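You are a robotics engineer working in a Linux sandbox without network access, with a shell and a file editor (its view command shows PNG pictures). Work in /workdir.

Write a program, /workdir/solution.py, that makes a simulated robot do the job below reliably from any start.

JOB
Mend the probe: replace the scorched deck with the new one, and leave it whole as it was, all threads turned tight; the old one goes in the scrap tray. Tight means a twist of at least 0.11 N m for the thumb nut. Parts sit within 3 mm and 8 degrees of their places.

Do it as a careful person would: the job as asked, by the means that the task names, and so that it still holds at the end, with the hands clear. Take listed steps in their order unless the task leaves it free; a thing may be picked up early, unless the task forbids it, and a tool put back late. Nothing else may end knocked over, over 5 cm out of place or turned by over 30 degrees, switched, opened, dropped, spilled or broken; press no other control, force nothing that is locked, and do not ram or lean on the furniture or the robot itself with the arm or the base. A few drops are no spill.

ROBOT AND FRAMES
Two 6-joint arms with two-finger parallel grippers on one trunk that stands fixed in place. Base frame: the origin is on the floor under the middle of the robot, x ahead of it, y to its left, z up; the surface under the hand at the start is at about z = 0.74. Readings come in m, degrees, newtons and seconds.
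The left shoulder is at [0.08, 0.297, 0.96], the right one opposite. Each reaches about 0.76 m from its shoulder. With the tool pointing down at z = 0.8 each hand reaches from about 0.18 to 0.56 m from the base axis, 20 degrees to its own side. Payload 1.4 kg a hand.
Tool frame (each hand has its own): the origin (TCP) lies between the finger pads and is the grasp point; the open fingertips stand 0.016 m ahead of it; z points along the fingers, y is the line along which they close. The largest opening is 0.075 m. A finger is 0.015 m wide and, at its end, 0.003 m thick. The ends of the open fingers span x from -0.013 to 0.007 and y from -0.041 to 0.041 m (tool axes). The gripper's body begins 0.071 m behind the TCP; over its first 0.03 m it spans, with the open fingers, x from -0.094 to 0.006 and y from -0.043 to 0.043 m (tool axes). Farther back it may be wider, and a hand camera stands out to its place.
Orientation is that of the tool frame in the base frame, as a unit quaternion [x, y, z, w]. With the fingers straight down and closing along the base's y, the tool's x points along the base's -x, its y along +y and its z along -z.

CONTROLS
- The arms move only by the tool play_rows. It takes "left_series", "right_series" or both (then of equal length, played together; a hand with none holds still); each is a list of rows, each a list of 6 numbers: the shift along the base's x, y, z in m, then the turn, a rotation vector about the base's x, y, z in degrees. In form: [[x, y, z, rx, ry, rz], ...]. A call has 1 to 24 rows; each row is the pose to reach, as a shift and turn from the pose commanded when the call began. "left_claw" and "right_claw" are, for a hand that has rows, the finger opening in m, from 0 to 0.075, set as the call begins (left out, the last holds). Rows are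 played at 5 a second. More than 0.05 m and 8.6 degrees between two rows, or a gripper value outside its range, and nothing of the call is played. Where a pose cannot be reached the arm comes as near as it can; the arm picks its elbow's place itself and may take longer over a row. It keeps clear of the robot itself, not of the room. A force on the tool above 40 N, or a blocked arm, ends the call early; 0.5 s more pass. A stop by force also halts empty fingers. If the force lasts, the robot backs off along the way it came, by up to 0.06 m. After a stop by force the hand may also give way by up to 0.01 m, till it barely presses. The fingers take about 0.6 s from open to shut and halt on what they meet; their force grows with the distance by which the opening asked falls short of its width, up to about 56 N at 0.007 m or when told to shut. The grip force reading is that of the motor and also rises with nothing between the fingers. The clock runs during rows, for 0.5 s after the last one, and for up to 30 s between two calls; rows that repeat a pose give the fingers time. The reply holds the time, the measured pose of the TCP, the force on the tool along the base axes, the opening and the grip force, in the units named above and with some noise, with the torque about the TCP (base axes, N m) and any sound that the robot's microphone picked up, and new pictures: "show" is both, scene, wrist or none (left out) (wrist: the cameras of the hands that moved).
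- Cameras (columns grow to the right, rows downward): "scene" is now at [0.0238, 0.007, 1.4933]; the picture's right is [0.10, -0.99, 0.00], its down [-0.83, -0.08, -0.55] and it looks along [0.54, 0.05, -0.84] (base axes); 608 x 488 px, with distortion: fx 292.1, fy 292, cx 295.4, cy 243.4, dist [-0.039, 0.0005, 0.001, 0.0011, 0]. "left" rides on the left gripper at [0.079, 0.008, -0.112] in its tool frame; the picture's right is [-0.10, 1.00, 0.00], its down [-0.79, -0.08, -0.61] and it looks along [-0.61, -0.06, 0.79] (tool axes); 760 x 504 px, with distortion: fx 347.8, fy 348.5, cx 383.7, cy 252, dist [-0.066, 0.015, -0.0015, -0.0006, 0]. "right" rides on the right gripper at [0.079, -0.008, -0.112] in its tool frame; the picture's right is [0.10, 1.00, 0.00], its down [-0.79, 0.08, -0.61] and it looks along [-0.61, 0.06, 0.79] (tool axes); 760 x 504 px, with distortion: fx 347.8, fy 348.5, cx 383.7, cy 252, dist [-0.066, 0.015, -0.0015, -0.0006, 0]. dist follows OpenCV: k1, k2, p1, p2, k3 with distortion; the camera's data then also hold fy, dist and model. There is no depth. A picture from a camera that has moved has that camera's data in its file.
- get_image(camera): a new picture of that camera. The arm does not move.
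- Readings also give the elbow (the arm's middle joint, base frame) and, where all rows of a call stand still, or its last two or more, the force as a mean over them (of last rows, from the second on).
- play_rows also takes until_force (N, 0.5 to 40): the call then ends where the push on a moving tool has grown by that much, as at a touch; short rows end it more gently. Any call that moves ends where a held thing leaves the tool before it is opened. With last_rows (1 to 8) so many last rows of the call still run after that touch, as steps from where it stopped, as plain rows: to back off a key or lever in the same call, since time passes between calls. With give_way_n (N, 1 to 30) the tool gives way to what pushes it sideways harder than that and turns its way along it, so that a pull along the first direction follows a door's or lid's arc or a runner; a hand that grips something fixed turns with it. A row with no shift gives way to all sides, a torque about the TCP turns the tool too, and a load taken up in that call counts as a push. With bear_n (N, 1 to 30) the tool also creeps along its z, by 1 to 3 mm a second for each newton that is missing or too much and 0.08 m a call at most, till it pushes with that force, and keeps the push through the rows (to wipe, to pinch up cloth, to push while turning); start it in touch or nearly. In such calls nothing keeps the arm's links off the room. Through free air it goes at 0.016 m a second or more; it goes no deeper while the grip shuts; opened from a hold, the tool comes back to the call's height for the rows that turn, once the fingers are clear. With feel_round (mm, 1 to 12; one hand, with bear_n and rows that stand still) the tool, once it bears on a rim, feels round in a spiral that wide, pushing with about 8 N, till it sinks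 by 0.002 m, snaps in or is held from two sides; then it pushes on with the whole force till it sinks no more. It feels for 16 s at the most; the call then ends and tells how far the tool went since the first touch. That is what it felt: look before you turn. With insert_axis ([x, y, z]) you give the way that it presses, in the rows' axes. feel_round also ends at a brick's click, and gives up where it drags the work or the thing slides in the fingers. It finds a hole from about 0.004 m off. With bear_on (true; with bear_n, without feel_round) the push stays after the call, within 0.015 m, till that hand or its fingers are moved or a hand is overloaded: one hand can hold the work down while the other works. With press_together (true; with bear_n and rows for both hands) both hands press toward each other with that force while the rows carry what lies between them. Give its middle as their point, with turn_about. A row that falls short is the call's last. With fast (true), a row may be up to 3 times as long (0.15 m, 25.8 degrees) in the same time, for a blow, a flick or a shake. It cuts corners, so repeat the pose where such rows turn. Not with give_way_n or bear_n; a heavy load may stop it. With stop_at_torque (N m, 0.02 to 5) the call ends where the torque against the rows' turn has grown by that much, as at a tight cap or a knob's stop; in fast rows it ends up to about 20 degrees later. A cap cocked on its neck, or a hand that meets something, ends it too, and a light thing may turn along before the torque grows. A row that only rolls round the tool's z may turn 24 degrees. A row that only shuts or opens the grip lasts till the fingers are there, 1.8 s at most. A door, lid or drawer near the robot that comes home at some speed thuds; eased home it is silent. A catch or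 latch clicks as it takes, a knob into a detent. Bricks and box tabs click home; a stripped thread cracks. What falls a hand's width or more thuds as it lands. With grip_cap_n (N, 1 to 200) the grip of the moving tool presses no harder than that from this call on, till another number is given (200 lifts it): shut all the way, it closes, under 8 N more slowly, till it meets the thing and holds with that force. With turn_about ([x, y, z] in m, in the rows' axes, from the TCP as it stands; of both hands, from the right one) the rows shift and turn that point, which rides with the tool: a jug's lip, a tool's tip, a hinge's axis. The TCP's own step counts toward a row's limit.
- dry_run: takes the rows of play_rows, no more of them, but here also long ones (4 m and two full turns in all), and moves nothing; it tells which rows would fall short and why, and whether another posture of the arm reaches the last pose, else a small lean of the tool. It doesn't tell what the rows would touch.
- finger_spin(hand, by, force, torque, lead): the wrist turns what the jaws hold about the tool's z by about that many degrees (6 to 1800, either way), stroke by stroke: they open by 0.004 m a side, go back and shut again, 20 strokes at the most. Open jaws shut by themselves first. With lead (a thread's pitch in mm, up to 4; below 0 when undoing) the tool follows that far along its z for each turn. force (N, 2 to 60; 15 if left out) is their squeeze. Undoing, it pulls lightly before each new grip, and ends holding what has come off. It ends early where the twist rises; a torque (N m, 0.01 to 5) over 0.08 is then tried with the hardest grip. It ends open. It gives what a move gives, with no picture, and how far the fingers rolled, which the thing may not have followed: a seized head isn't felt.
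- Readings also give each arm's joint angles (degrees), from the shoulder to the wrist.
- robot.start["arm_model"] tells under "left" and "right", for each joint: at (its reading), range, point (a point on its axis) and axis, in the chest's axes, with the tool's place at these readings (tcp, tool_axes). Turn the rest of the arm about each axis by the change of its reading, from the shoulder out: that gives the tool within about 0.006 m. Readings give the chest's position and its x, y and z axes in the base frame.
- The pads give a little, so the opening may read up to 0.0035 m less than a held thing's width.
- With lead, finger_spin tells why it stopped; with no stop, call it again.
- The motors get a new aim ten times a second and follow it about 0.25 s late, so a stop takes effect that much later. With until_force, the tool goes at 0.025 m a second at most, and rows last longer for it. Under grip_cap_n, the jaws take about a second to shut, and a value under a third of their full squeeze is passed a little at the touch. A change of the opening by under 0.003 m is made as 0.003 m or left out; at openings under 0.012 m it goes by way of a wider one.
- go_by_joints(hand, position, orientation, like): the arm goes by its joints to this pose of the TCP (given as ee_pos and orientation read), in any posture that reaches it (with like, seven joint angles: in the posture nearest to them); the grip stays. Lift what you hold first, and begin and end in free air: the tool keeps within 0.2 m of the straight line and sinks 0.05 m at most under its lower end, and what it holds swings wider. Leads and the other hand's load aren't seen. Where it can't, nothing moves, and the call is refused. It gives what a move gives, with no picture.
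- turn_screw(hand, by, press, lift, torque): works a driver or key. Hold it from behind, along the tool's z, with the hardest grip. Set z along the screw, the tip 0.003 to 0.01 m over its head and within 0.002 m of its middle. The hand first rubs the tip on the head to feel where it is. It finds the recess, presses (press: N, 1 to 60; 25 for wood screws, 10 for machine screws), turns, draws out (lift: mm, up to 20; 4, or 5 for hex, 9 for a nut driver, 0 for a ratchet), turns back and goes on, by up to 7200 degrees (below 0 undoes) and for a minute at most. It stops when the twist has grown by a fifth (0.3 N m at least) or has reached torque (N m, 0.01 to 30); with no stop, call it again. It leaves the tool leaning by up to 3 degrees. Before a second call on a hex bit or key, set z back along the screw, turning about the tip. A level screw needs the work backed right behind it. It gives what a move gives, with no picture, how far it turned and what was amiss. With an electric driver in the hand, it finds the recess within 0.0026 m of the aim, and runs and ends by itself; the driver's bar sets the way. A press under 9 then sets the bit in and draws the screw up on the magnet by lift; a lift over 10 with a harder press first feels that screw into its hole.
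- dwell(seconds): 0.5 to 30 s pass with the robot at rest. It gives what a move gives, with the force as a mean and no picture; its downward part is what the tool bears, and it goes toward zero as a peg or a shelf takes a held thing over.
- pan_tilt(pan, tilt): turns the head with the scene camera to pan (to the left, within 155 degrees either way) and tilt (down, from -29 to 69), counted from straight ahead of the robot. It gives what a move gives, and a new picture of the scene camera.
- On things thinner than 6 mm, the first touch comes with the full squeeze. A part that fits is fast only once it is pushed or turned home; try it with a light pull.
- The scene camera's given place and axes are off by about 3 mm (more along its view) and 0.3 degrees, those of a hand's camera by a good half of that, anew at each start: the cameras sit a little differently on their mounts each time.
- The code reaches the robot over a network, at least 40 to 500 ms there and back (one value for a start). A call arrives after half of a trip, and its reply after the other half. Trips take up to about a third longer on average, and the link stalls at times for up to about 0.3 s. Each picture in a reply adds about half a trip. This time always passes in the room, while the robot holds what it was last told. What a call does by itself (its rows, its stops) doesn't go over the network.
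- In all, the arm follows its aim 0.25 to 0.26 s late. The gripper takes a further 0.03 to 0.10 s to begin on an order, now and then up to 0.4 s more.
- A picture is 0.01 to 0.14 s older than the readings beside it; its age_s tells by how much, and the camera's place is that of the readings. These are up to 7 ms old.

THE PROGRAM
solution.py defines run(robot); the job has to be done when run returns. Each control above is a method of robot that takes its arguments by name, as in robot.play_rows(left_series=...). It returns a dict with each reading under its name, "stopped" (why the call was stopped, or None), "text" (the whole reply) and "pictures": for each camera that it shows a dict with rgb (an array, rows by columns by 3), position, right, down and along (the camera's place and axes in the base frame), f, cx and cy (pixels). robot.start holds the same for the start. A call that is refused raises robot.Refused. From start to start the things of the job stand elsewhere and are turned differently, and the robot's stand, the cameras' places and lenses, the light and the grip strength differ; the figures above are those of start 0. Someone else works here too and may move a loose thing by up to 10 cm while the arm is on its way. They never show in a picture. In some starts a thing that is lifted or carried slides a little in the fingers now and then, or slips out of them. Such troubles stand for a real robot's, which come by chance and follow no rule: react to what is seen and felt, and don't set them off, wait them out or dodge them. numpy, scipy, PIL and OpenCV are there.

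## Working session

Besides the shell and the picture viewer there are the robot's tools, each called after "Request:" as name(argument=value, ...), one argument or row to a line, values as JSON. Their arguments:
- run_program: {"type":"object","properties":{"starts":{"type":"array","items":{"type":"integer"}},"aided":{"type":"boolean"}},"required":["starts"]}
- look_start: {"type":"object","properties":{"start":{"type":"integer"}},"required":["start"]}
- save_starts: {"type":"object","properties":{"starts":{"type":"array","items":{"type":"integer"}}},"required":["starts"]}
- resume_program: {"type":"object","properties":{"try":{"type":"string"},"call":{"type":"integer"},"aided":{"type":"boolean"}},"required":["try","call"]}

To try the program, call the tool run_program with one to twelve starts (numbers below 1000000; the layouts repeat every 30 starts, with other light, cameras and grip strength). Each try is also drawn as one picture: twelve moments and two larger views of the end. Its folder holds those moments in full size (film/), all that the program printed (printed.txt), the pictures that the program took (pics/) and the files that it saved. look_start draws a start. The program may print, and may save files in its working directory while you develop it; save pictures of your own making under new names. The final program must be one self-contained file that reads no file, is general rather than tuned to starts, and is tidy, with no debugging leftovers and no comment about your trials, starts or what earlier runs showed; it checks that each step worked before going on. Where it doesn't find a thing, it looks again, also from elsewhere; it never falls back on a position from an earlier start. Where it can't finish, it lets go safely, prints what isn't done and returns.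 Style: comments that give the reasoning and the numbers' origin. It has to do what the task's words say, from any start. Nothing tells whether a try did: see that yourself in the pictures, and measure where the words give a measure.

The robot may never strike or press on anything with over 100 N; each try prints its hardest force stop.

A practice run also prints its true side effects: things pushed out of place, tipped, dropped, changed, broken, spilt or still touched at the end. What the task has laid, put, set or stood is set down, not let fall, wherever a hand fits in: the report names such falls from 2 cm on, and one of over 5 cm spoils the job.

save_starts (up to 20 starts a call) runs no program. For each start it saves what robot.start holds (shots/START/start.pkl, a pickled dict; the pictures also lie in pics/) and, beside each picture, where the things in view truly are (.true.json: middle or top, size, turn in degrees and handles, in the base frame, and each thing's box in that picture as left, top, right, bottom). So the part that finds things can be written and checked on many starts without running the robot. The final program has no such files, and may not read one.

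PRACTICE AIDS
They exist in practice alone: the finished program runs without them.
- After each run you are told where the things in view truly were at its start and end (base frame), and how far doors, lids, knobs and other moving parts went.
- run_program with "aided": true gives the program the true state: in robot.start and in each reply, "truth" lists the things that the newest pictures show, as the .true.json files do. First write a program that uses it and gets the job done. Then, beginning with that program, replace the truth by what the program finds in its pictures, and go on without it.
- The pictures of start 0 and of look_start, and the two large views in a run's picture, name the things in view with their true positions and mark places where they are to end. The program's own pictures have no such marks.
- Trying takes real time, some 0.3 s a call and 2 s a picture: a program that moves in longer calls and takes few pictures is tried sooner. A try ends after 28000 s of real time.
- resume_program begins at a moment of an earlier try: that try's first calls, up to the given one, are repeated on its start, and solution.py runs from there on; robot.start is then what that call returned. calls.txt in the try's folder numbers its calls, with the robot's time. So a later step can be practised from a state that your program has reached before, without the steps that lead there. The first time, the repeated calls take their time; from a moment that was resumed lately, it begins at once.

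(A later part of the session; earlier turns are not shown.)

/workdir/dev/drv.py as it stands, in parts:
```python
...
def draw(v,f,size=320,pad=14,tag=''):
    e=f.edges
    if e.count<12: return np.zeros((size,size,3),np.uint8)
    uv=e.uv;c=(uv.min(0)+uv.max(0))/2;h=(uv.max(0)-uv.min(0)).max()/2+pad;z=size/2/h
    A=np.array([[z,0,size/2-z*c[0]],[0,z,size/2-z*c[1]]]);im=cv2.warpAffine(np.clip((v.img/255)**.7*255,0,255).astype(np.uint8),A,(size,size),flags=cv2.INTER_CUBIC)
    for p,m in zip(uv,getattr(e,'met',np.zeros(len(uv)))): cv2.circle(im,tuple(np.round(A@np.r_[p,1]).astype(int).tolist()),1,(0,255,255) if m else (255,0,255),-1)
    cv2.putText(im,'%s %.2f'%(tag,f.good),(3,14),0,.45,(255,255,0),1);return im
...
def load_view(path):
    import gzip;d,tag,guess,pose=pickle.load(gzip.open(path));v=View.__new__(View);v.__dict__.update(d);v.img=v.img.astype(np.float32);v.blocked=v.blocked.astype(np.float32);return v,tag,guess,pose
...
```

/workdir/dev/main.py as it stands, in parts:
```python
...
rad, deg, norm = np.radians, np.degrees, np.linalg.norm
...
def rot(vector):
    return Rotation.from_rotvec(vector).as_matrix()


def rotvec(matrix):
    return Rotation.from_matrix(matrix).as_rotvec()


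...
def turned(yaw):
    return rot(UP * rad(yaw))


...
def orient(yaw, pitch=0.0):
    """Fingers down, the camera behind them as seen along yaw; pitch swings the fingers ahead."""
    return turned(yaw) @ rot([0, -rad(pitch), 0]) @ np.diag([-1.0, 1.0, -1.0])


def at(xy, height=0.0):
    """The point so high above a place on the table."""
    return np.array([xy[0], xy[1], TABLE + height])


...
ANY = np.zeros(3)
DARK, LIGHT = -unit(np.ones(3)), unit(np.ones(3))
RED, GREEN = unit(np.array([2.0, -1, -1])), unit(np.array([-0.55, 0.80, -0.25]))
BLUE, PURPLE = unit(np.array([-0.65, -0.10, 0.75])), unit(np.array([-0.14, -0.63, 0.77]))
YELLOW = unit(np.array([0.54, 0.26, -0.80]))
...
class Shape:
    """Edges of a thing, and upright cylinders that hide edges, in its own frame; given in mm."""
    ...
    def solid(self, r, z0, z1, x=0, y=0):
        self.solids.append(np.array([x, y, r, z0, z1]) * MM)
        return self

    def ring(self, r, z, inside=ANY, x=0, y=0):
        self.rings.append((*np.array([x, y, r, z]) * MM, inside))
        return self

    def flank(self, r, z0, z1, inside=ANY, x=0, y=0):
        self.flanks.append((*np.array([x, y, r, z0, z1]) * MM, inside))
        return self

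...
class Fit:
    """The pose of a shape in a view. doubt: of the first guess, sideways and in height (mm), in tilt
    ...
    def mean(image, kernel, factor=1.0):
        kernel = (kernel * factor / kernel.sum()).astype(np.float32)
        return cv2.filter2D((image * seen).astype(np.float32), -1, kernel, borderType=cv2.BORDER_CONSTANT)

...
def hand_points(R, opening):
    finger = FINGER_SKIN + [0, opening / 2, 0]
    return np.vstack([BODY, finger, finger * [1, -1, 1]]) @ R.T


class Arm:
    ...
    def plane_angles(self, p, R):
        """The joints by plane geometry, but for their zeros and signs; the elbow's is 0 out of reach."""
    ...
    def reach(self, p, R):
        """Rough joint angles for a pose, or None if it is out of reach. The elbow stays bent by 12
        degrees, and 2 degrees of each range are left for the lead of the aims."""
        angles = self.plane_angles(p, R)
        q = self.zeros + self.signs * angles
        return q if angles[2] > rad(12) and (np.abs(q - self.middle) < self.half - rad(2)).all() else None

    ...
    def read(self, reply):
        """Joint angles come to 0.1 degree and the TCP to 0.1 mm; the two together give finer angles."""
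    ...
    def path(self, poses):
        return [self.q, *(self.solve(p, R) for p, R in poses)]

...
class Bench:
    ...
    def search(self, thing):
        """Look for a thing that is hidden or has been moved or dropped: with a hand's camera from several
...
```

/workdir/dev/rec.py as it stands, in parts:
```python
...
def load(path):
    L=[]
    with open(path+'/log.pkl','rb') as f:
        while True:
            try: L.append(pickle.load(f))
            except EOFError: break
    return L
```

View /workdir/pics/m.png

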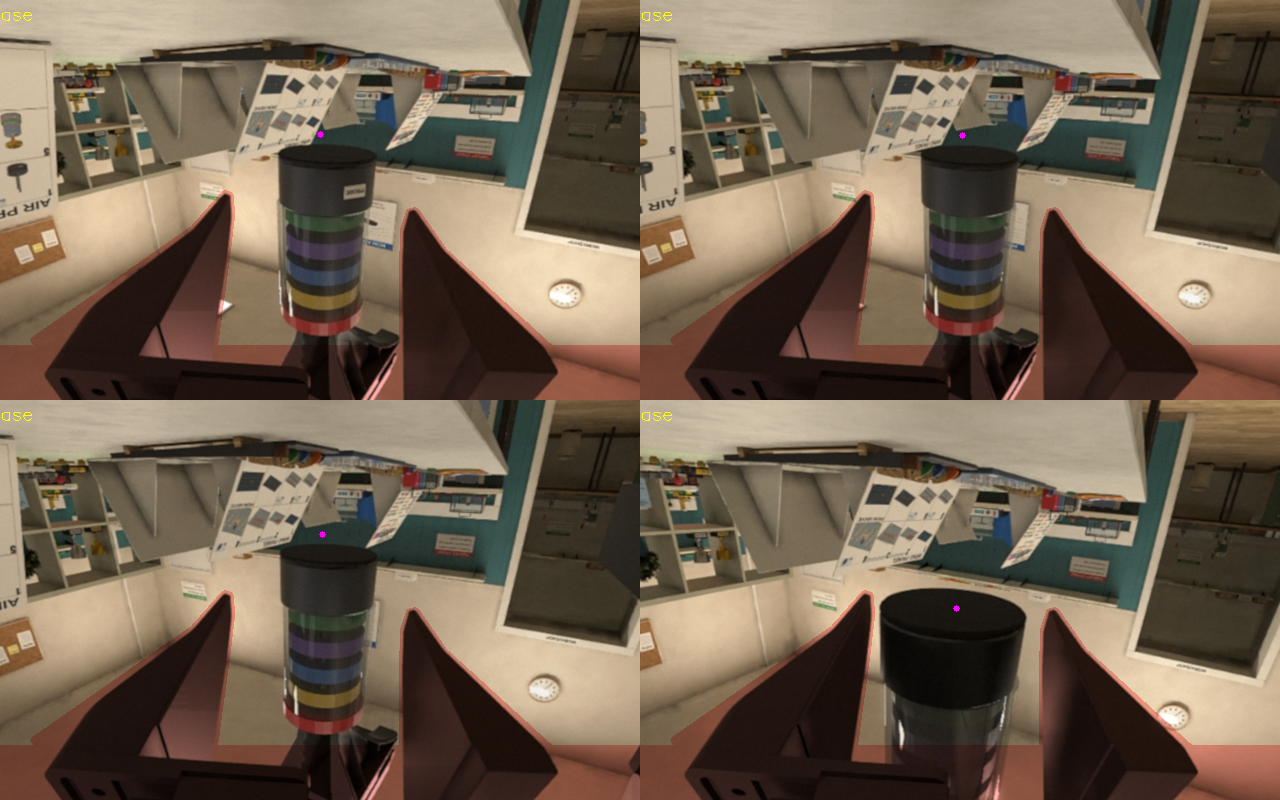

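```bash
cd /workdir; cat > dev/t11.py <<'EOF'
import sys;sys.path.insert(0,'/workdir/dev')
from drv import *
import glob
def s0():
    return (Shape().solid(29, 0, 30).ring(29, 0).ring(29, 30).flank(29, 0, 30).flank(29, 30, 102)
                 .solid(29, 102, 112).ring(29, 102).ring(29, 112).flank(29, 102, 112, RED))
def s1():
    s=Shape().solid(29, 0, 30).ring(29, 0, DARK).ring(29, 30, DARK).flank(29, 0, 30, DARK).flank(29,0,30,DARK)
    for z,hue in ((30,GREEN),(48,PURPLE),(66,BLUE),(84,YELLOW)):
        s.solid(25,z,z+10).ring(25,z+10,hue).flank(25,z,z+10,hue)
    return s.solid(29,102,112).ring(29,112,RED).flank(29,102,112,RED)
def s2():
    s=Shape().solid(29, 0, 30).ring(29, 0, DARK).ring(29, 30, DARK).flank(29, 0, 30, DARK).flank(29,0,30,DARK)
    for z,hue in ((30,GREEN),(48,PURPLE),(66,BLUE),(84,YELLOW)):
        s.solid(25,z,z+10).ring(25,z+10).ring(25,z).flank(25,z,z+10)
    return s.solid(29,102,112).ring(29,112).ring(29,102).flank(29,102,112,RED)
rows=[]
for S_ in (s0,s1,s2):
    ims=[]
    for n in (287,288,302,314,315,316,317):
        v,tag,guess,pose=load_view('/workdir/runs/022_start2/v/%03d.pkl'%n)
        first=n in (287,302,314)
        f=Fit(v,S_(),guess,np.eye(3),(12,12,4,1) if first else (4,4,3,1),(40,16,5) if first else (16,5))
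        print(S_.__name__,n,f.p*1e3,deg(f.R[:2,2]),'%.2f'%f.good)
        if n in (287,314,315,317): ims.append(draw(v,f))
    rows.append(np.hstack(ims))
cv2.imwrite('/workdir/pics/m.png',np.vstack(rows)[...,::-1])
EOF
python3 dev/t11.py
```

```text
s0 287 [360.42 222.74 837.16] [-0.7   0.82] 0.38
s0 288 [363.94 225.57 847.31] [-2.98  0.13] 0.57
s0 302 [347.95 229.59 847.9 ] [-3.35  0.88] 0.52
s0 314 [335.75 235.38 849.34] [-3.56 -0.18] 0.64
s0 315 [338.07 239.01 849.28] [-3.12  0.16] 0.66
s0 316 [339.08 236.37 852.33] [-1.17  2.51] 0.58
s0 317 [339.58 235.42 852.51] [-1.6   2.83] 0.53
s1 287 [360.92 223.82 847.63] [-2.59  0.36] 0.81
s1 288 [362.71 223.38 848.29] [-2.02  3.27] 0.38
s1 302 [348.08 230.02 847.76] [-3.48  0.43] 0.69
s1 314 [335.72 235.22 849.54] [-3.43  0.19] 0.72
s1 315 [336.75 235.08 850.38] [-1.87  2.99] 0.42
s1 316 [338.32 232.98 851.2 ] [-1.92  2.37] 0.55
s1 317 [338.8  233.27 851.77] [-1.88  2.28] 0.59
s2 287 [361.11 224.1  847.53] [-2.73  0.13] 0.78
s2 288 [362.74 223.53 847.26] [-2.9   0.26] 0.68
s2 302 [348.13 230.24 847.68] [-3.5   0.21] 0.78
s2 314 [335.75 235.46 849.49] [-3.45 -0.01] 0.80
s2 315 [336.92 235.72 849.01] [-3.28  0.05] 0.72
s2 316 [338.82 233.8  850.26] [-3.65 -0.13] 0.60
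s2 317 [339.35 235.1  852.53] [-2.72  2.78] 0.53
```

View /workdir/pics/m.png

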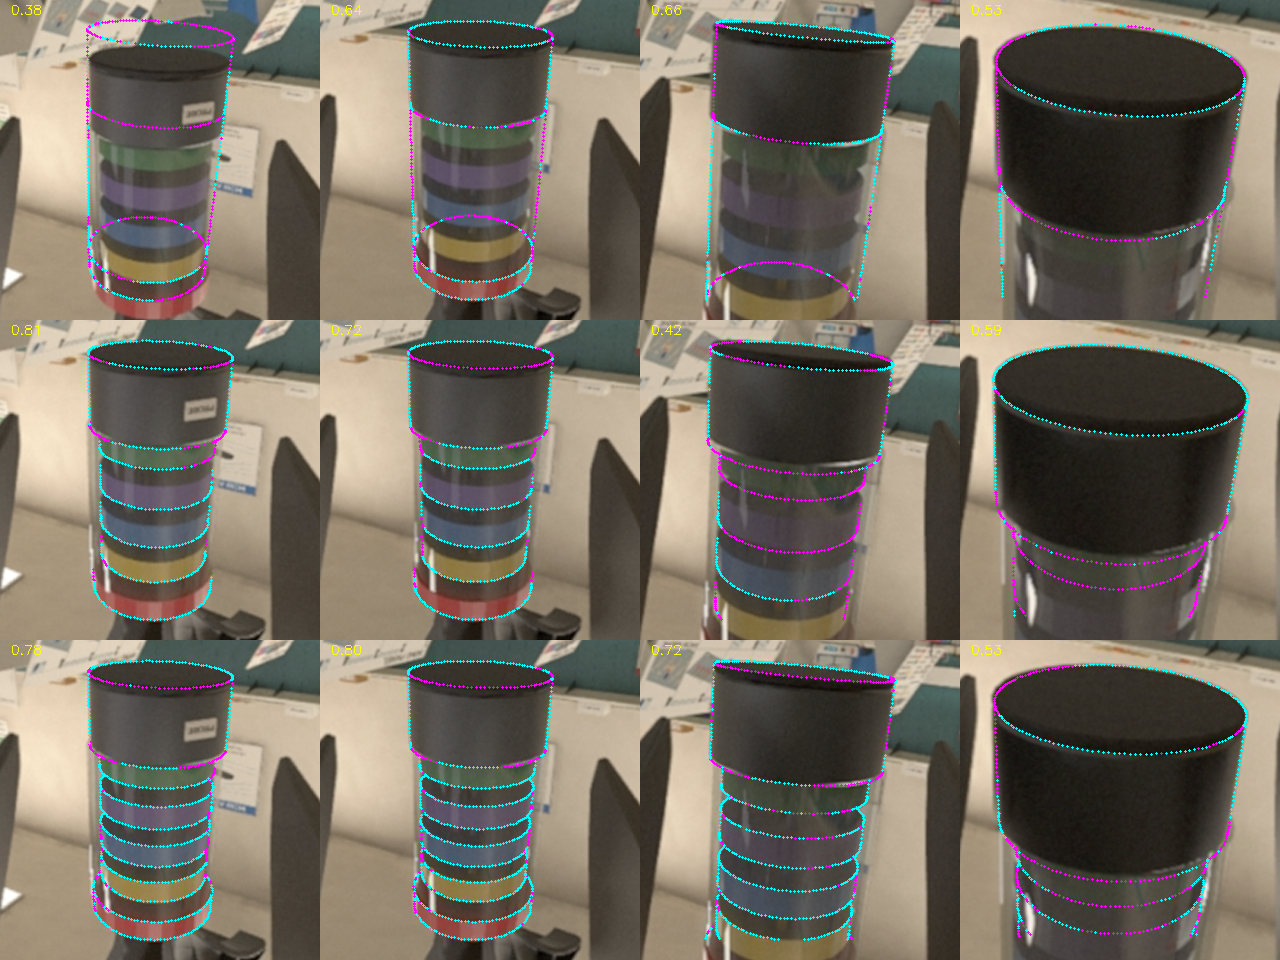

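```bash
cd /workdir; cat > dev/t11.py <<'EOF'
import sys;sys.path.insert(0,'/workdir/dev')
from drv import *
def s2(r,z0,z1,rb,pol=DARK):
    s=Shape().solid(r, z0, z1).ring(rb, z0, pol).ring(r, z1).flank(r, z0, z1, pol).flank(r,z0,z1,pol)
    for z in (30,48,66,84):
        s.solid(25,z,z+10).ring(25,z+10).ring(25,z).flank(25,z,z+10)
    return s.solid(29,102,112).ring(29,112).ring(29,102).flank(29,102,112,RED)
V={n:load_view('/workdir/runs/022_start2/v/%03d.pkl'%n) for n in (287,288,302,314,315,316,317)}
P={}
for n,(v,tag,guess,pose) in V.items():
    f=Fit(v,s2(29,0,30,29),guess,rot([0,rad(-3),0]),(12,12,1,1) if n in (287,302,314) else (4,4,1,1),(40,16,5) if n in (287,302,314) else (16,5));P[n]=f
for a in [(29,0,30,29),(29.5,0,30,29.5),(30,0,30,30),(29.5,0,30,29),(30,0,30,29),(29.5,0,29,29.5),(29.5,0,28,29.5),(29.5,0,31,29.5),(29.5,1,30,29.5),(29.5,-1,30,29.5),(29.5,0,30,29.5,ANY)]:
    g=[Fit(V[n][0],s2(*a),P[n].p,P[n].R,(4,4,1,1),(5,)).good for n in V]
    print(a[:4],np.round(g,2),np.mean(g).round(3))
EOF
python3 dev/t11.py
```

```text
(29, 0, 30, 29) [0.8  0.7  0.8  0.82 0.75 0.61 0.52] 0.714
(29.5, 0, 30, 29.5) [0.75 0.62 0.76 0.72 0.69 0.55 0.49] 0.654
(30, 0, 30, 30) [0.71 0.55 0.72 0.75 0.64 0.57 0.49] 0.632
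(29.5, 0, 30, 29) [0.74 0.61 0.76 0.76 0.71 0.57 0.44] 0.657
(30, 0, 30, 29) [0.71 0.58 0.71 0.71 0.65 0.58 0.53] 0.639
(29.5, 0, 29, 29.5) [0.75 0.64 0.75 0.75 0.7  0.56 0.58] 0.676
(29.5, 0, 28, 29.5) [0.77 0.6  0.74 0.74 0.65 0.5  0.6 ] 0.657
(29.5, 0, 31, 29.5) [0.7  0.6  0.68 0.67 0.65 0.54 0.48] 0.617
(29.5, 1, 30, 29.5) [0.72 0.57 0.74 0.75 0.63 0.61 0.5 ] 0.645
(29.5, -1, 30, 29.5) [0.73 0.57 0.76 0.76 0.7  0.57 0.44] 0.647
(29.5, 0, 30, 29.5) [0.74 0.67 0.81 0.8  0.78 0.6  0.48] 0.697
```

```bash
cd /workdir; grep -n "" runs/022_start13/log.txt | sed -n '/STEP 14/,$p' | cut -c1-260 | head -90
```

```text
263:[185 410] STEP 14 put on the new deck wall 508
264:[185 410] PICK new deck left 0 0 [299.75 305.19 740.27] cost 0.0
265:[188 419]     #166 locate new deck [357.7 286.4 739. ] d [ 58.  -18.8  -1.3] tilt 0.1 yaw -0 good 0.96 share 1.00 | true err [ 2.  2. -1.] yaw 160 tilt 0
266:[188 419]     #167 keyed new deck [357.8 286.4 738.9] d [ 58.1 -18.8  -1.4] tilt 0.2 yaw -68 good 0.93 share 1.00 | true err [ 2.  2. -1.] yaw 92 tilt 0
267:[188 419] PICK new deck left -95 37 [357.85 286.37 738.93] cost 3.0
268:[190 426]     #168 locate new deck [355.2 284.5 739.7] d [-2.6 -1.9  0.8] tilt 0.1 yaw -0 good 0.96 share 1.00 | true err [-1.  0. -0.] yaw 160 tilt 0
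269:[190 426]     #169 keyed new deck [355.2 284.5 739.8] d [-2.6 -1.9  0.8] tilt 0.0 yaw -72 good 0.94 share 1.00 | true err [-1.  0. -0.] yaw 88 tilt 0
270:[191 428]     #170 locate new deck [355.4 283.  739.8] d [-0.3 -1.4  0.1] tilt 0.2 yaw -72 good 0.86 share 1.00 | true err [-1. -1. -0.] yaw 88 tilt 0
271:[191 428]     #171 keyed new deck [355.5 283.  739.8] d [-0.3 -1.4  0.1] tilt 0.1 yaw -73 good 0.87 share 1.00 | true err [-1. -1. -0.] yaw 87 tilt 0
272:[193 430]     #172 locate new deck [356.  283.7 739.7] d [ 0.2  0.7 -0.1] tilt 0.1 yaw -0 good 0.61 share 0.87 | true err [ 0. -0. -0.] yaw 160 tilt 0
273:[193 430]     #173 keyed new deck [356.  283.7 739.7] d [ 0.2  0.6 -0. ] tilt 0.1 yaw -70 good 0.59 share 0.89 | true err [-0. -0. -0.] yaw 90 tilt 0
274:[194 433]    shut new deck [ 0.97 -0.05  0.21] 0.0486
275:[194 433]     #174 held new deck [355.4 284.2 740.3] d [-0.9  0.5  0.1] tilt 0.4 yaw -71 good 0.57 share 0.78 | true err [0. 0. 0.] yaw 89 tilt 0
276:[194 433] PARK new deck left 0 [305. 305. 740.] cost 0.9
277:[196 440]     #175 held new deck [302.  303.4 815.2] d [ 0.2 -0.  -0.1] tilt 0.7 yaw 26 good 0.84 share 0.78 | true err [1. 1. 1.] yaw 87 tilt 1
278:[197 443]    down [-3.55 -0.07 73.86] [-0.8  0.   1.7]
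279:[197 443] TROUBLE something lies where the new deck was to go
280:[199 446] PARK new deck left 20 [305. 305. 740.] cost 0.9
281:[200 450]     #176 held new deck [300.2 305.5 838.2] d [ 0.1  0.  -0. ] tilt 0.7 yaw 46 good 0.84 share 0.78 | true err [1. 4. 1.] yaw 87 tilt 1
282:[201 454]    down [-4.49  0.63 73.66] [-0.1  0.2  1.7]
283:[201 454] TROUBLE something lies where the new deck was to go
284:[203 458] PARK new deck left 20 [305. 305. 740.] cost 0.9
285:[204 461]     #177 held new deck [300.7 305.7 837.8] d [ 0.2  0.  -0. ] tilt 0.7 yaw 45 good 0.85 share 0.78 | true err [1. 3. 1.] yaw 86 tilt 1
286:[205 465]    down [-4.31  1.37 74.06] [-0.5 -0.9  1.3]
287:[205 465] TROUBLE something lies where the new deck was to go
288:[207 469] PARK new deck left 20 [305. 305. 740.] cost 0.9
289:[208 472]     #178 held new deck [301.3 306.2 836.1] d [ 0.1  0.  -0. ] tilt 0.9 yaw 45 good 0.86 share 0.78 | true err [0. 3. 1.] yaw 86 tilt 1
290:[209 476]    down [-4.33  1.07 74.05] [0.2 0.3 1. ]
291:[209 476] TROUBLE something lies where the new deck was to go
292:[211 480] PARK new deck left 20 [305. 305. 740.] cost 0.9
293:[212 482]     #179 held new deck [302.2 305.7 838.2] d [ 0.  0. -0.] tilt 0.6 yaw 44 good 0.83 share 0.78 | true err [1. 3. 1.] yaw 84 tilt 1
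294:[213 487]    down [-4.32  0.87 73.48] [-0.2 -0.3  1.4]
295:[213 487] TROUBLE something lies where the new deck was to go
296:[215 491]    !! ['heard: thud', 'stopped in row 5 (left hand): the held thing left the tool; the commanded pose is now the measured one'] stopped in row 5 (left hand): the held thing left the tool; the commanded pose is now the measured one
297:[220 499]     #180 locate new deck [341.3 334.3 744.6] d [  95.5 -123.3    4.6] tilt 0.4 yaw -0 good 0.85 share 1.00 | true err [1. 3. 5.] yaw 45 tilt 180
298:[220 499]     #181 keyed new deck [341.3 334.4 744.8] d [  95.4 -123.3    4.8] tilt 0.7 yaw -136 good 0.78 share 1.00 | true err [1. 3. 5.] yaw -91 tilt 180
```

```bash
cd /workdir; cat > solution.py <<'EOF'
import sys; sys.path.insert(0,'/workdir/dev')
from drv import *
import re
def run(robot):
    a=Arm(robot,'left');out=open('map.txt','w')
    print(deg(a.middle-a.half),deg(a.middle+a.half),a.shoulder,a.links,file=out)
    p0=np.array(robot.start['left_ee_pos']);R0=Rotation.from_quat(robot.start['left_orientation']).as_matrix()
    for z in (0.02,0.17):
      for bearing in (0,-35):
        for pitch in (-12,0,15,27,37,49):
          for swing in (0,70):
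            rs=np.arange(0.40,0.115,-0.02);R=orient(bearing+swing,pitch)
            P=[at(np.r_[a.shoulder,0]+r*turned(bearing)[:,0],z) for r in rs]
            rows=[np.r_[p-p0,deg(rotvec(R@R0.T))].tolist() for p in P]
            try: t=robot.dry_run(left_series=rows)['text']
            except robot.Refused as e: t='REFUSED %s'%e
            with np.errstate(invalid='ignore'): ok=[r for r,p in zip(rs,P) if a.reach(p,R) is not None]
            print(z,bearing,pitch,swing,'mine>=%.2f'%min(ok,default=9),'|',' '.join(l for l in t.split('\n') if not l.startswith(('left_','right_','chest','head','time_s'))),file=out)
EOF
python3 - <<'EOF'
import pickle
f=open('/workdir/runs/022_start13/calls.pkl','rb')
while True:
    try: c,n,kw,r=pickle.load(f)
    except EOFError: break
    if c in (196,197,201,214,215): print(c,n,r['left_joint angles'],r['left_ee_pos'],r['left_elbow'],r['left_opening'],r['left_grasp_force'],kw.get('left_series',[0])[-1])
EOF
```

```text
196 play_rows [-1.4, -19.6, 0.0, 162.3, 0.2, 88.5, 0.6] [0.2975, 0.3008, 0.8322] [-0.0091, 0.2979, 1.209] 0.0486 30.3 [-0.059731057573333024, 0.015362926196330062, -0.14533926117489426, -0.8408190872704434, 1.5455353455815997, 98.3814466706993]
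197 play_rows [-1.4, -19.3, 0.0, 162.4, 0.0, 88.9, 0.6] [0.2968, 0.3022, 0.8307] [-0.007, 0.2981, 1.2091] 0.0486 31.1 [-0.0008603733062359509, 0.0012015721938334334, -0.022959393835155772, 0.4365859135068532, 0.06591843595111595, 0.23116690813861945]
201 play_rows [6.2, -17.3, 0.0, 160.5, 3.2, 105.2, 23.2] [0.2962, 0.3013, 0.8301] [0.002, 0.3059, 1.2121] 0.0486 31.1 [-0.000564092495766666, 0.00022850816891040182, -0.022937639262814113, 0.11679628162638864, 0.13284713982038712, 0.3694213344961844]
214 dwell [6.1, -17.0, 0.0, 160.2, 3.6, 105.0, 23.1] [0.296, 0.3015, 0.8299] [0.003, 0.3059, 1.212] 0.0487 30.3 0
215 play_rows [5.7, -29.8, 0.0, 127.9, 48.1, 104.7, 23.0] [0.3004, 0.3017, 0.993] [-0.051, 0.3109, 1.1891] 0.0277 0.1 [0.002642746676337848, -0.0002658854679151168, 0.16747857755183426, -0.476396560993107, -0.4201026819460418, -0.22639988587097237]
```

Request:
run_program(
  starts=[13],
)

```text
start 13: the program ran to its end; ended at 12 s after 48 calls; force stops 0; side effects: none; picture: runs/023_start13/film.png
truly, at the start (base frame, m): probe base middle [0.487, 0.176, 0.802], turned -64.0 degrees; new deck middle [0.422, -0.019, 0.749], turned -158.0 degrees; camera deck middle [0.487, 0.176, 0.797], turned -64.0 degrees; compass deck middle [0.487, 0.176, 0.815], turned -64.0 degrees; radio deck middle [0.487, 0.176, 0.833], turned -64.0 degrees; probe shell middle [0.487, 0.176, 0.806], turned -64.0 degrees; probe lid middle [0.487, 0.176, 0.847], turned -64.0 degrees; thumb nut middle [0.487, 0.176, 0.859], turned -64.0 degrees; scorched deck middle [0.487, 0.176, 0.779], turned -64.0 degrees; scrap tray top [0.55, -0.14, 0.744], turned -90.0 degrees; main spar middle [0.54, 0.347, 0.759], turned 0.0 degrees; rear spar middle [0.54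, 0.383, 0.758], turned 0.0 degrees; servo rib middle [0.468, 0.444, 0.761], turned -90.0 degrees; spar rest middle [0.54, 0.365, 0.747], turned 0.0 degrees; wing rib middle [0.467, 0.497, 0.76], turned -90.0 degrees; scrap tray middle [0.55, -0.14, 0.752], turned -90.0 degrees
truly, at the end (base frame, m): probe base middle [0.487, 0.176, 0.802], turned -64.0 degrees; new deck middle [0.422, -0.019, 0.749], turned -158.0 degrees; camera deck middle [0.487, 0.176, 0.797], turned -64.0 degrees; compass deck middle [0.487, 0.176, 0.815], turned -64.0 degrees; radio deck middle [0.487, 0.176, 0.833], turned -64.0 degrees; probe shell middle [0.487, 0.176, 0.806], turned -64.0 degrees; probe lid middle [0.487, 0.176, 0.847], turned -64.0 degrees; thumb nut middle [0.487, 0.176, 0.859], turned -64.0 degrees; scorched deck middle [0.487, 0.176, 0.779], turned -64.0 degrees; scrap tray top [0.55, -0.14, 0.744], turned -90.0 degrees; main spar middle [0.54, 0.347, 0.759], turned 0.0 degrees; rear spar middle [0.54, 0.383, 0.758], turned 0.0 degrees; servo rib middle [0.468, 0.444, 0.761], turned -90.0 degrees; wing rib middle [0.467, 0.497, 0.76], turned -90.0 degrees; spar rest middle [0.54, 0.365, 0.747], turned 0.0 degrees; scrap tray middle [0.55, -0.14, 0.752], turned -90.0 degrees
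```

```bash
cd /workdir; cut -c1-330 runs/023_start13/map.txt | head -52
```

```text
[-148.  -88.    2.  -88.    2. -118.] [173. 118. 175.  88. 178. 118.] [0.06 0.3 ] [0.02 0.26 0.25 0.07]
0.02 0 -12 0 mine>=0.12 | every row is in reach
0.02 0 -12 70 mine>=0.12 | left hand would fall short: row 14, 15 (row 14: the arm would meet the robot's body; short by 0.021 m and 0.0 degrees; no clear posture reaches the last pose from here)
0.02 0 0 0 mine>=0.12 | left hand would fall short: row 14, 15 (row 14: the arm would meet the robot's body; short by 0.006 m and 0.0 degrees; no clear posture reaches the last pose from here; it does with the tool turned by [-11.0, 11.0, 0.0] degrees about the base axes)
0.02 0 0 70 mine>=0.12 | left hand would fall short: row 13, 14, 15 (row 13: the arm would meet the robot's body; short by 0.005 m and 0.0 degrees; no clear posture reaches the last pose from here)
0.02 0 15 0 mine>=0.14 | left hand would fall short: row 10, 11, 12, 13, 14, 15 (row 10: the arm would meet the robot's body; short by 0.017 m and 0.0 degrees; no clear posture reaches the last pose from here; it does with the tool turned by [0.0, 30.0, 0.0] degrees about the base axes)
0.02 0 15 70 mine>=0.12 | left hand would fall short: row 13, 14, 15 (row 13: the arm would meet the robot's body; short by 0.011 m and 0.0 degrees; no clear posture reaches the last pose from here)
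0.02 0 27 0 mine>=0.18 | left hand would fall short: row 9, 10, 11, 12, 13, 14, 15 (row 9: the arm would meet the robot's body; short by 0.012 m and 0.0 degrees; no clear posture reaches the last pose from here)
0.02 0 27 70 mine>=0.12 | left hand would fall short: row 13, 14, 15 (row 13: the arm would meet the robot's body; short by 0.015 m and 0.0 degrees; no clear posture reaches the last pose from here)
0.02 0 37 0 mine>=0.24 | left hand would fall short: row 9, 10, 11, 12, 13, 14, 15 (row 9: the arm would meet the robot's body; short by 0.021 m and 0.0 degrees; no clear posture reaches the last pose from here)
0.02 0 37 70 mine>=0.12 | left hand would fall short: row 13, 14, 15 (row 13: the arm would meet the robot's body; short by 0.019 m and 0.0 degrees; no clear posture reaches the last pose from here)
0.02 0 49 0 mine>=0.28 | left hand would fall short: row 9, 10, 11, 12, 13, 14, 15 (row 9: joint 3 at its end (1 is at the shoulder); short by 0.016 m and 0.0 degrees; no clear posture reaches the last pose from here)
0.02 0 49 70 mine>=0.16 | left hand would fall short: row 13, 14, 15 (row 13: the arm would meet the robot's body; short by 0.022 m and 0.0 degrees; no clear posture reaches the last pose from here)
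0.02 -35 -12 0 mine>=0.12 | left hand would fall short: row 13, 14, 15 (row 13: the arm would meet the robot's body; short by 0.006 m and 0.0 degrees; no clear posture reaches the last pose from here)
0.02 -35 -12 70 mine>=0.12 | left hand would fall short: row 13, 14, 15 (row 13: the arm would meet the robot's body; short by 0.005 m and 0.0 degrees; no clear posture reaches the last pose from here)
0.02 -35 0 0 mine>=0.12 | left hand would fall short: row 13, 14, 15 (row 13: the arm would meet the robot's body; short by 0.017 m and 0.0 degrees; no clear posture reaches the last pose from here)
0.02 -35 0 70 mine>=0.12 | left hand would fall short: row 13, 14, 15 (row 13: the arm would meet the robot's body; short by 0.016 m and 0.0 degrees; no clear posture reaches the last pose from here)
0.02 -35 15 0 mine>=0.14 | left hand would fall short: row 9, 10, 11, 12, 13, 14, 15 (row 9: the arm would meet the robot's body; short by 0.019 m and 0.0 degrees; no clear posture reaches the last pose from here)
0.02 -35 15 70 mine>=0.12 | left hand would fall short: row 8, 9, 10, 11, 12, 13, 14, 15 (row 8: the arm would meet the robot's body; short by 0.01 m and 0.0 degrees; no clear posture reaches the last pose from here)
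0.02 -35 27 0 mine>=0.18 | left hand would fall short: row 8, 9, 10, 11, 12, 13, 14, 15 (row 8: the arm would meet the robot's body; short by 0.014 m and 0.0 degrees; no clear posture reaches the last pose from here)
0.02 -35 27 70 mine>=0.12 | left hand would fall short: row 7, 8, 9, 10, 11, 12, 13, 14, 15 (row 7: the arm would meet the robot's body; short by 0.006 m and 0.0 degrees; no clear posture reaches the last pose from here)
0.02 -35 37 0 mine>=0.24 | left hand would fall short: row 8, 9, 10, 11, 12, 13, 14, 15 (row 8: the arm would meet the robot's body; short by 0.024 m and 0.0 degrees; no clear posture reaches the last pose from here)
0.02 -35 37 70 mine>=0.12 | left hand would fall short: row 7, 8, 9, 10, 11, 12, 13, 14, 15 (row 7: the arm would meet the robot's body; short by 0.015 m and 0.0 degrees; no clear posture reaches the last pose from here)
0.02 -35 49 0 mine>=0.28 | left hand would fall short: row 8, 9, 10, 11, 12, 13, 14, 15 (row 8: the arm would meet the robot's body; short by 0.004 m and 0.0 degrees; no clear posture reaches the last pose from here)
0.02 -35 49 70 mine>=0.16 | left hand would fall short: row 1, 2, 8, 9, 10, 11, 12, 13, 14, 15 (row 1: the arm would meet the other arm; short by 0.022 m and 4.0 degrees; no clear posture reaches the last pose from here)
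0.17 0 -12 0 mine>=0.12 | left hand would fall short: row 1, 2 (row 1: joint 4 at its end (1 is at the shoulder); short by 0.025 m and 2.0 degrees; another posture of the arm reaches the last pose)
0.17 0 -12 70 mine>=0.12 | every row is in reach
0.17 0 0 0 mine>=0.12 | left hand would fall short: row 14, 15 (row 14: the arm would meet the robot's body; short by 0.004 m and 0.0 degrees; no clear posture reaches the last pose from here; it does with the tool turned by [-11.0, 11.0, 0.0] degrees about the base axes)
0.17 0 0 70 mine>=0.12 | left hand would fall short: row 15 (row 15: the arm would meet the robot's body; short by 0.008 m and 0.0 degrees; no clear posture reaches the last pose from here; it does with the tool turned by [-14.0, 5.0, 0.0] degrees about the base axes)
0.17 0 15 0 mine>=0.12 | left hand would fall short: row 12, 13, 14, 15 (row 12: the arm would meet the robot's body; short by 0.004 m and 0.0 degrees; no clear posture reaches the last pose from here; it does with the tool turned by [-21.0, 21.0, -6.0] degrees about the base axes)
0.17 0 15 70 mine>=0.12 | left hand would fall short: row 15 (row 15: the arm would meet the robot's body; short by 0.014 m and 0.0 degrees; no clear posture reaches the last pose from here; it does with the tool turned by [-6.0, 13.0, 3.0] degrees about the base axes)
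0.17 0 27 0 mine>=0.12 | left hand would fall short: row 11, 12, 13, 14, 15 (row 11: the arm would meet the robot's body; short by 0.013 m and 0.0 degrees; no clear posture reaches the last pose from here)
0.17 0 27 70 mine>=0.12 | left hand would fall short: row 15 (row 15: the arm would meet the robot's body; short by 0.018 m and 0.0 degrees; no clear posture reaches the last pose from here; it does with the tool turned by [-13.0, 25.0, 10.0] degrees about the base axes)
0.17 0 37 0 mine>=0.12 | left hand would fall short: row 10, 11, 12, 13, 14, 15 (row 10: the arm would meet the robot's body; short by 0.007 m and 0.0 degrees; no clear posture reaches the last pose from here)
0.17 0 37 70 mine>=0.12 | left hand would fall short: row 15 (row 15: the arm would meet the robot's body; short by 0.019 m and 0.0 degrees; no clear posture reaches the last pose from here; it does with the tool turned by [-14.0, 23.0, 13.0] degrees about the base axes)
0.17 0 49 0 mine>=0.14 | left hand would fall short: row 10, 11, 12, 13, 14, 15 (row 10: the arm would meet the robot's body; short by 0.006 m and 0.0 degrees; no clear posture reaches the last pose from here)
0.17 0 49 70 mine>=0.16 | left hand would fall short: row 14, 15 (row 14: joint 6 at its end (1 is at the shoulder); short by 0.005 m and 0.0 degrees; no clear posture reaches the last pose from here; it does with the tool turned by [-15.0, 20.0, 16.0] degrees about the base axes)
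0.17 -35 -12 0 mine>=0.12 | left hand would fall short: row 1, 2 (row 1: joint 4 at its end (1 is at the shoulder); short by 0.029 m and 4.0 degrees; another posture of the arm reaches the last pose)
0.17 -35 -12 70 mine>=0.12 | every row is in reach
0.17 -35 0 0 mine>=0.12 | left hand would fall short: row 15 (row 15: the arm would meet the robot's body; short by 0.022 m and 0.0 degrees; no clear posture reaches the last pose from here; it does with the tool turned by [-3.0, 15.0, 0.0] degrees about the base axes)
0.17 -35 0 70 mine>=0.12 | left hand would fall short: row 15 (row 15: the arm would meet the robot's body; short by 0.006 m and 0.0 degrees; no clear posture reaches the last pose from here; it does with the tool turned by [-9.0, 12.0, 0.0] degrees about the base axes)
0.17 -35 15 0 mine>=0.12 | left hand would fall short: row 13, 14, 15 (row 13: the arm would meet the robot's body; short by 0.023 m and 0.0 degrees; no clear posture reaches the last pose from here; it does with the tool turned by [-5.0, 29.0, -6.0] degrees about the base axes)
0.17 -35 15 70 mine>=0.12 | left hand would fall short: row 15 (row 15: the arm would meet the robot's body; short by 0.013 m and 0.0 degrees; no clear posture reaches the last pose from here; it does with the tool turned by [2.0, 15.0, 3.0] degrees about the base axes)
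0.17 -35 27 0 mine>=0.12 | left hand would fall short: row 11, 12, 13, 14, 15 (row 11: the arm would meet the robot's body; short by 0.012 m and 0.0 degrees; no clear posture reaches the last pose from here)
0.17 -35 27 70 mine>=0.12 | left hand would fall short: row 1, 2, 3, 4, 5, 6, 7, 8, 15 (row 1: the arm would meet the other arm; short by 0.023 m and 4.0 degrees; no clear posture reaches the last pose from here; it does with the tool turned by [11.0, 8.0, 7.0] degrees about the base axes)
0.17 -35 37 0 mine>=0.12 | left hand would fall short: row 10, 11, 12, 13, 14, 15 (row 10: the arm would meet the robot's body; short by 0.006 m and 0.0 degrees; no clear posture reaches the last pose from here)
0.17 -35 37 70 mine>=0.12 | left hand would fall short: row 1, 2, 3, 4, 5, 6, 7, 8, 9, 10, 11, 12, 13, 14, 15 (row 1: the arm would meet the other arm; short by 0.047 m and 10.0 degrees; no clear posture reaches the last pose from here; it does with the tool turned by [2.0, 27.0, 13.0] degrees about the base axes)
0.17 -35 49 0 mine>=0.14 | left hand would fall short: row 10, 11, 12, 13, 14, 15 (row 10: the arm would meet the robot's body; short by 0.006 m and 0.0 degrees; no clear posture reaches the last pose from here)
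0.17 -35 49 70 mine>=0.16 | left hand would fall short: row 1, 2, 3, 4, 5, 6, 7, 8, 9, 10, 11, 12, 13, 14, 15 (row 1: the arm would meet the other arm; short by 0.072 m and 18.0 degrees; no clear posture reaches the last pose from here; it does with the tool turned by [-1.0, 25.0, 16.0] degrees about the base axes)
```

```bash
cd /workdir; cat > dev/t12.py <<'EOF'
import sys;sys.path.insert(0,'/workdir/dev')
from drv import *
import re
class F: start=pickle.load(open('/workdir/shots/13/start.pkl','rb'))
a=Arm(F,'left');print(a.wrist)
for l in open('/workdir/runs/023_start13/map.txt').read().split('\n')[1:-1]:
    z,b,pitch,swing=map(float,l.split()[:4])
    m=re.search(r'short: row ([\d, ]+)',l)
    if not m: continue
    rows=[int(x) for x in m.group(1).replace(',',' ').split()]
    if 'body' not in l: continue
    r=0.40-0.02*(rows[0]-1)+float(re.search(r'short by ([\d.]+)',l).group(1))
    R=orient(b+swing,pitch);p=at(np.r_[a.shoulder,0]+r*turned(b)[:,0],z)
    H=p+hand_points(R,.075);w=p+R@a.wrist;k=H[:,0].argmin()
    print(z,b,pitch,swing,'r %.3f'%r,'tcp',p,'minx',H[k],'wrist',w,'cam',p+R@[.079,0,-.112],deg(a.plane_angles(p,R)[1:3]))
EOF
python3 dev/t12.py 2>/dev/null
```

```text
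[-0.04  0.   -0.17]
0.02 0.0 -12.0 70.0 r 0.161 tcp [0.22 0.3  0.76] minx [0.16 0.33 0.82] wrist [0.25 0.37 0.91] cam [0.2  0.25 0.89] [ 17.23 136.09]
0.02 0.0 0.0 0.0 r 0.146 tcp [0.21 0.3  0.76] minx [0.11 0.28 0.86] wrist [0.25 0.3  0.93] cam [0.13 0.3  0.87] [ 10.04 140.53]
0.02 0.0 0.0 70.0 r 0.165 tcp [0.23 0.3  0.76] minx [0.16 0.32 0.82] wrist [0.24 0.34 0.93] cam [0.2  0.23 0.87] [  9.15 141.74]
0.02 0.0 15.0 0.0 r 0.237 tcp [0.3  0.3  0.76] minx [0.17 0.28 0.86] wrist [0.3  0.3  0.93] cam [0.19 0.3  0.85] [ 13.65 134.  ]
0.02 0.0 15.0 70.0 r 0.171 tcp [0.23 0.3  0.76] minx [0.16 0.3  0.82] wrist [0.23 0.3  0.93] cam [0.2  0.2  0.85] [  3.65 146.05]
0.02 0.0 27.0 0.0 r 0.252 tcp [0.31 0.3  0.76] minx [0.17 0.28 0.83] wrist [0.28 0.3  0.93] cam [0.19 0.3  0.82] [ 10.66 142.67]
0.02 0.0 27.0 70.0 r 0.175 tcp [0.24 0.3  0.76] minx [0.16 0.29 0.81] wrist [0.22 0.27 0.93] cam [0.19 0.19 0.82] [  4.29 147.05]
0.02 0.0 37.0 0.0 r 0.261 tcp [0.32 0.3  0.76] minx [0.17 0.28 0.8 ] wrist [0.26 0.3  0.92] cam [0.19 0.3  0.8 ] [ 11.81 150.31]
0.02 0.0 37.0 70.0 r 0.179 tcp [0.24 0.3  0.76] minx [0.16 0.21 0.9 ] wrist [0.22 0.24 0.92] cam [0.19 0.18 0.8 ] [  8.86 145.6 ]
0.02 0.0 49.0 70.0 r 0.182 tcp [0.24 0.3  0.76] minx [0.15 0.18 0.87] wrist [0.21 0.21 0.9 ] cam [0.2  0.17 0.77] [ 18.22 141.31]
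0.02 -35.0 -12.0 0.0 r 0.166 tcp [0.2  0.2  0.76] minx [0.12 0.23 0.87] wrist [0.26 0.16 0.91] cam [0.15 0.24 0.89] [ 24.03 124.56]
0.02 -35.0 -12.0 70.0 r 0.165 tcp [0.2  0.21 0.76] minx [0.12 0.18 0.87] wrist [0.26 0.25 0.91] cam [0.15 0.17 0.89] [ 17.74 135.22]
0.02 -35.0 0.0 0.0 r 0.177 tcp [0.21 0.2  0.76] minx [0.11 0.23 0.86] wrist [0.24 0.17 0.93] cam [0.14 0.24 0.87] [ 15.05 133.29]
0.02 -35.0 0.0 70.0 r 0.176 tcp [0.2  0.2  0.76] minx [0.11 0.16 0.86] wrist [0.24 0.22 0.93] cam [0.14 0.15 0.87] [ 10.95 139.27]
0.02 -35.0 15.0 0.0 r 0.259 tcp [0.27 0.15 0.76] minx [0.16 0.2  0.86] wrist [0.27 0.15 0.93] cam [0.19 0.21 0.85] [ 17.13 128.75]
0.02 -35.0 15.0 70.0 r 0.270 tcp [0.28 0.15 0.76] minx [0.17 0.09 0.86] wrist [0.28 0.14 0.93] cam [0.2  0.08 0.85] [ 20.34 122.81]
0.02 -35.0 27.0 0.0 r 0.274 tcp [0.28 0.14 0.76] minx [0.16 0.21 0.83] wrist [0.25 0.16 0.93] cam [0.19 0.21 0.82] [ 14.1  137.56]
0.02 -35.0 27.0 70.0 r 0.286 tcp [0.29 0.14 0.76] minx [0.17 0.07 0.83] wrist [0.26 0.12 0.93] cam [0.2  0.07 0.82] [ 21.83 121.93]
0.02 -35.0 37.0 0.0 r 0.284 tcp [0.29 0.14 0.76] minx [0.16 0.21 0.8 ] wrist [0.24 0.17 0.92] cam [0.19 0.21 0.8 ] [ 14.85 145.02]
0.02 -35.0 37.0 70.0 r 0.295 tcp [0.3  0.13 0.76] minx [0.16 0.06 0.8 ] wrist [0.25 0.09 0.92] cam [0.19 0.06 0.8 ] [ 24.38 120.99]
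0.02 -35.0 49.0 0.0 r 0.264 tcp [0.28 0.15 0.76] minx [0.13 0.22 0.77] wrist [0.2 0.2 0.9] cam [0.16 0.23 0.77] [ 23.13 159.65]
0.17 0.0 0.0 0.0 r 0.144 tcp [0.2  0.3  0.91] minx [0.11 0.28 1.01] wrist [0.25 0.3  1.08] cam [0.13 0.3  1.02] [-16.83 121.17]
0.17 0.0 0.0 70.0 r 0.128 tcp [0.19 0.3  0.91] minx [0.12 0.32 0.97] wrist [0.2  0.34 1.08] cam [0.16 0.23 1.02] [-26.87 127.21]
0.17 0.0 15.0 0.0 r 0.184 tcp [0.24 0.3  0.91] minx [0.12 0.28 1.01] wrist [0.24 0.3  1.08] cam [0.14 0.3  1.  ] [-22.98 124.33]
0.17 0.0 15.0 70.0 r 0.134 tcp [0.19 0.3  0.91] minx [0.12 0.3  0.97] wrist [0.19 0.3  1.08] cam [0.16 0.2  1.  ] [-33.02 128.87]
0.17 0.0 27.0 0.0 r 0.213 tcp [0.27 0.3  0.91] minx [0.13 0.28 0.98] wrist [0.24 0.3  1.08] cam [0.15 0.3  0.97] [-28.12 129.28]
0.17 0.0 27.0 70.0 r 0.138 tcp [0.2  0.3  0.91] minx [0.12 0.29 0.96] wrist [0.19 0.27 1.08] cam [0.16 0.19 0.97] [-32.96 129.68]
0.17 0.0 37.0 0.0 r 0.227 tcp [0.29 0.3  0.91] minx [0.14 0.28 0.95] wrist [0.22 0.3  1.07] cam [0.16 0.3  0.95] [-34.62 135.81]
0.17 0.0 37.0 70.0 r 0.139 tcp [0.2  0.3  0.91] minx [0.12 0.21 1.05] wrist [0.18 0.24 1.07] cam [0.15 0.18 0.95] [-29.17 130.06]
0.17 0.0 49.0 0.0 r 0.226 tcp [0.29 0.3  0.91] minx [0.13 0.28 0.92] wrist [0.19 0.3  1.05] cam [0.15 0.3  0.92] [-48.02 146.18]
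0.17 -35.0 0.0 0.0 r 0.142 tcp [0.18 0.22 0.91] minx [0.09 0.25 1.01] wrist [0.21 0.19 1.08] cam [0.11 0.26 1.02] [-17.32 121.51]
0.17 -35.0 0.0 70.0 r 0.126 tcp [0.16 0.23 0.91] minx [0.07 0.19 1.01] wrist [0.2  0.25 1.08] cam [0.1  0.18 1.02] [-27.38 127.48]
0.17 -35.0 15.0 0.0 r 0.183 tcp [0.21 0.19 0.91] minx [0.1  0.25 1.01] wrist [0.21 0.2  1.08] cam [0.12 0.26 1.  ] [-23.24 124.48]
0.17 -35.0 15.0 70.0 r 0.133 tcp [0.17 0.22 0.91] minx [0.05 0.17 1.01] wrist [0.17 0.22 1.08] cam [0.08 0.16 1.  ] [-33.3  128.99]
0.17 -35.0 27.0 0.0 r 0.212 tcp [0.23 0.18 0.91] minx [0.1  0.24 0.98] wrist [0.2  0.2  1.08] cam [0.13 0.25 0.97] [-28.4  129.42]
0.17 -35.0 37.0 0.0 r 0.226 tcp [0.25 0.17 0.91] minx [0.11 0.24 0.95] wrist [0.19 0.21 1.07] cam [0.14 0.25 0.95] [-34.93 135.93]
0.17 -35.0 49.0 0.0 r 0.226 tcp [0.25 0.17 0.91] minx [0.1  0.24 0.92] wrist [0.17 0.23 1.05] cam [0.13 0.25 0.92] [-48.02 146.18]
```

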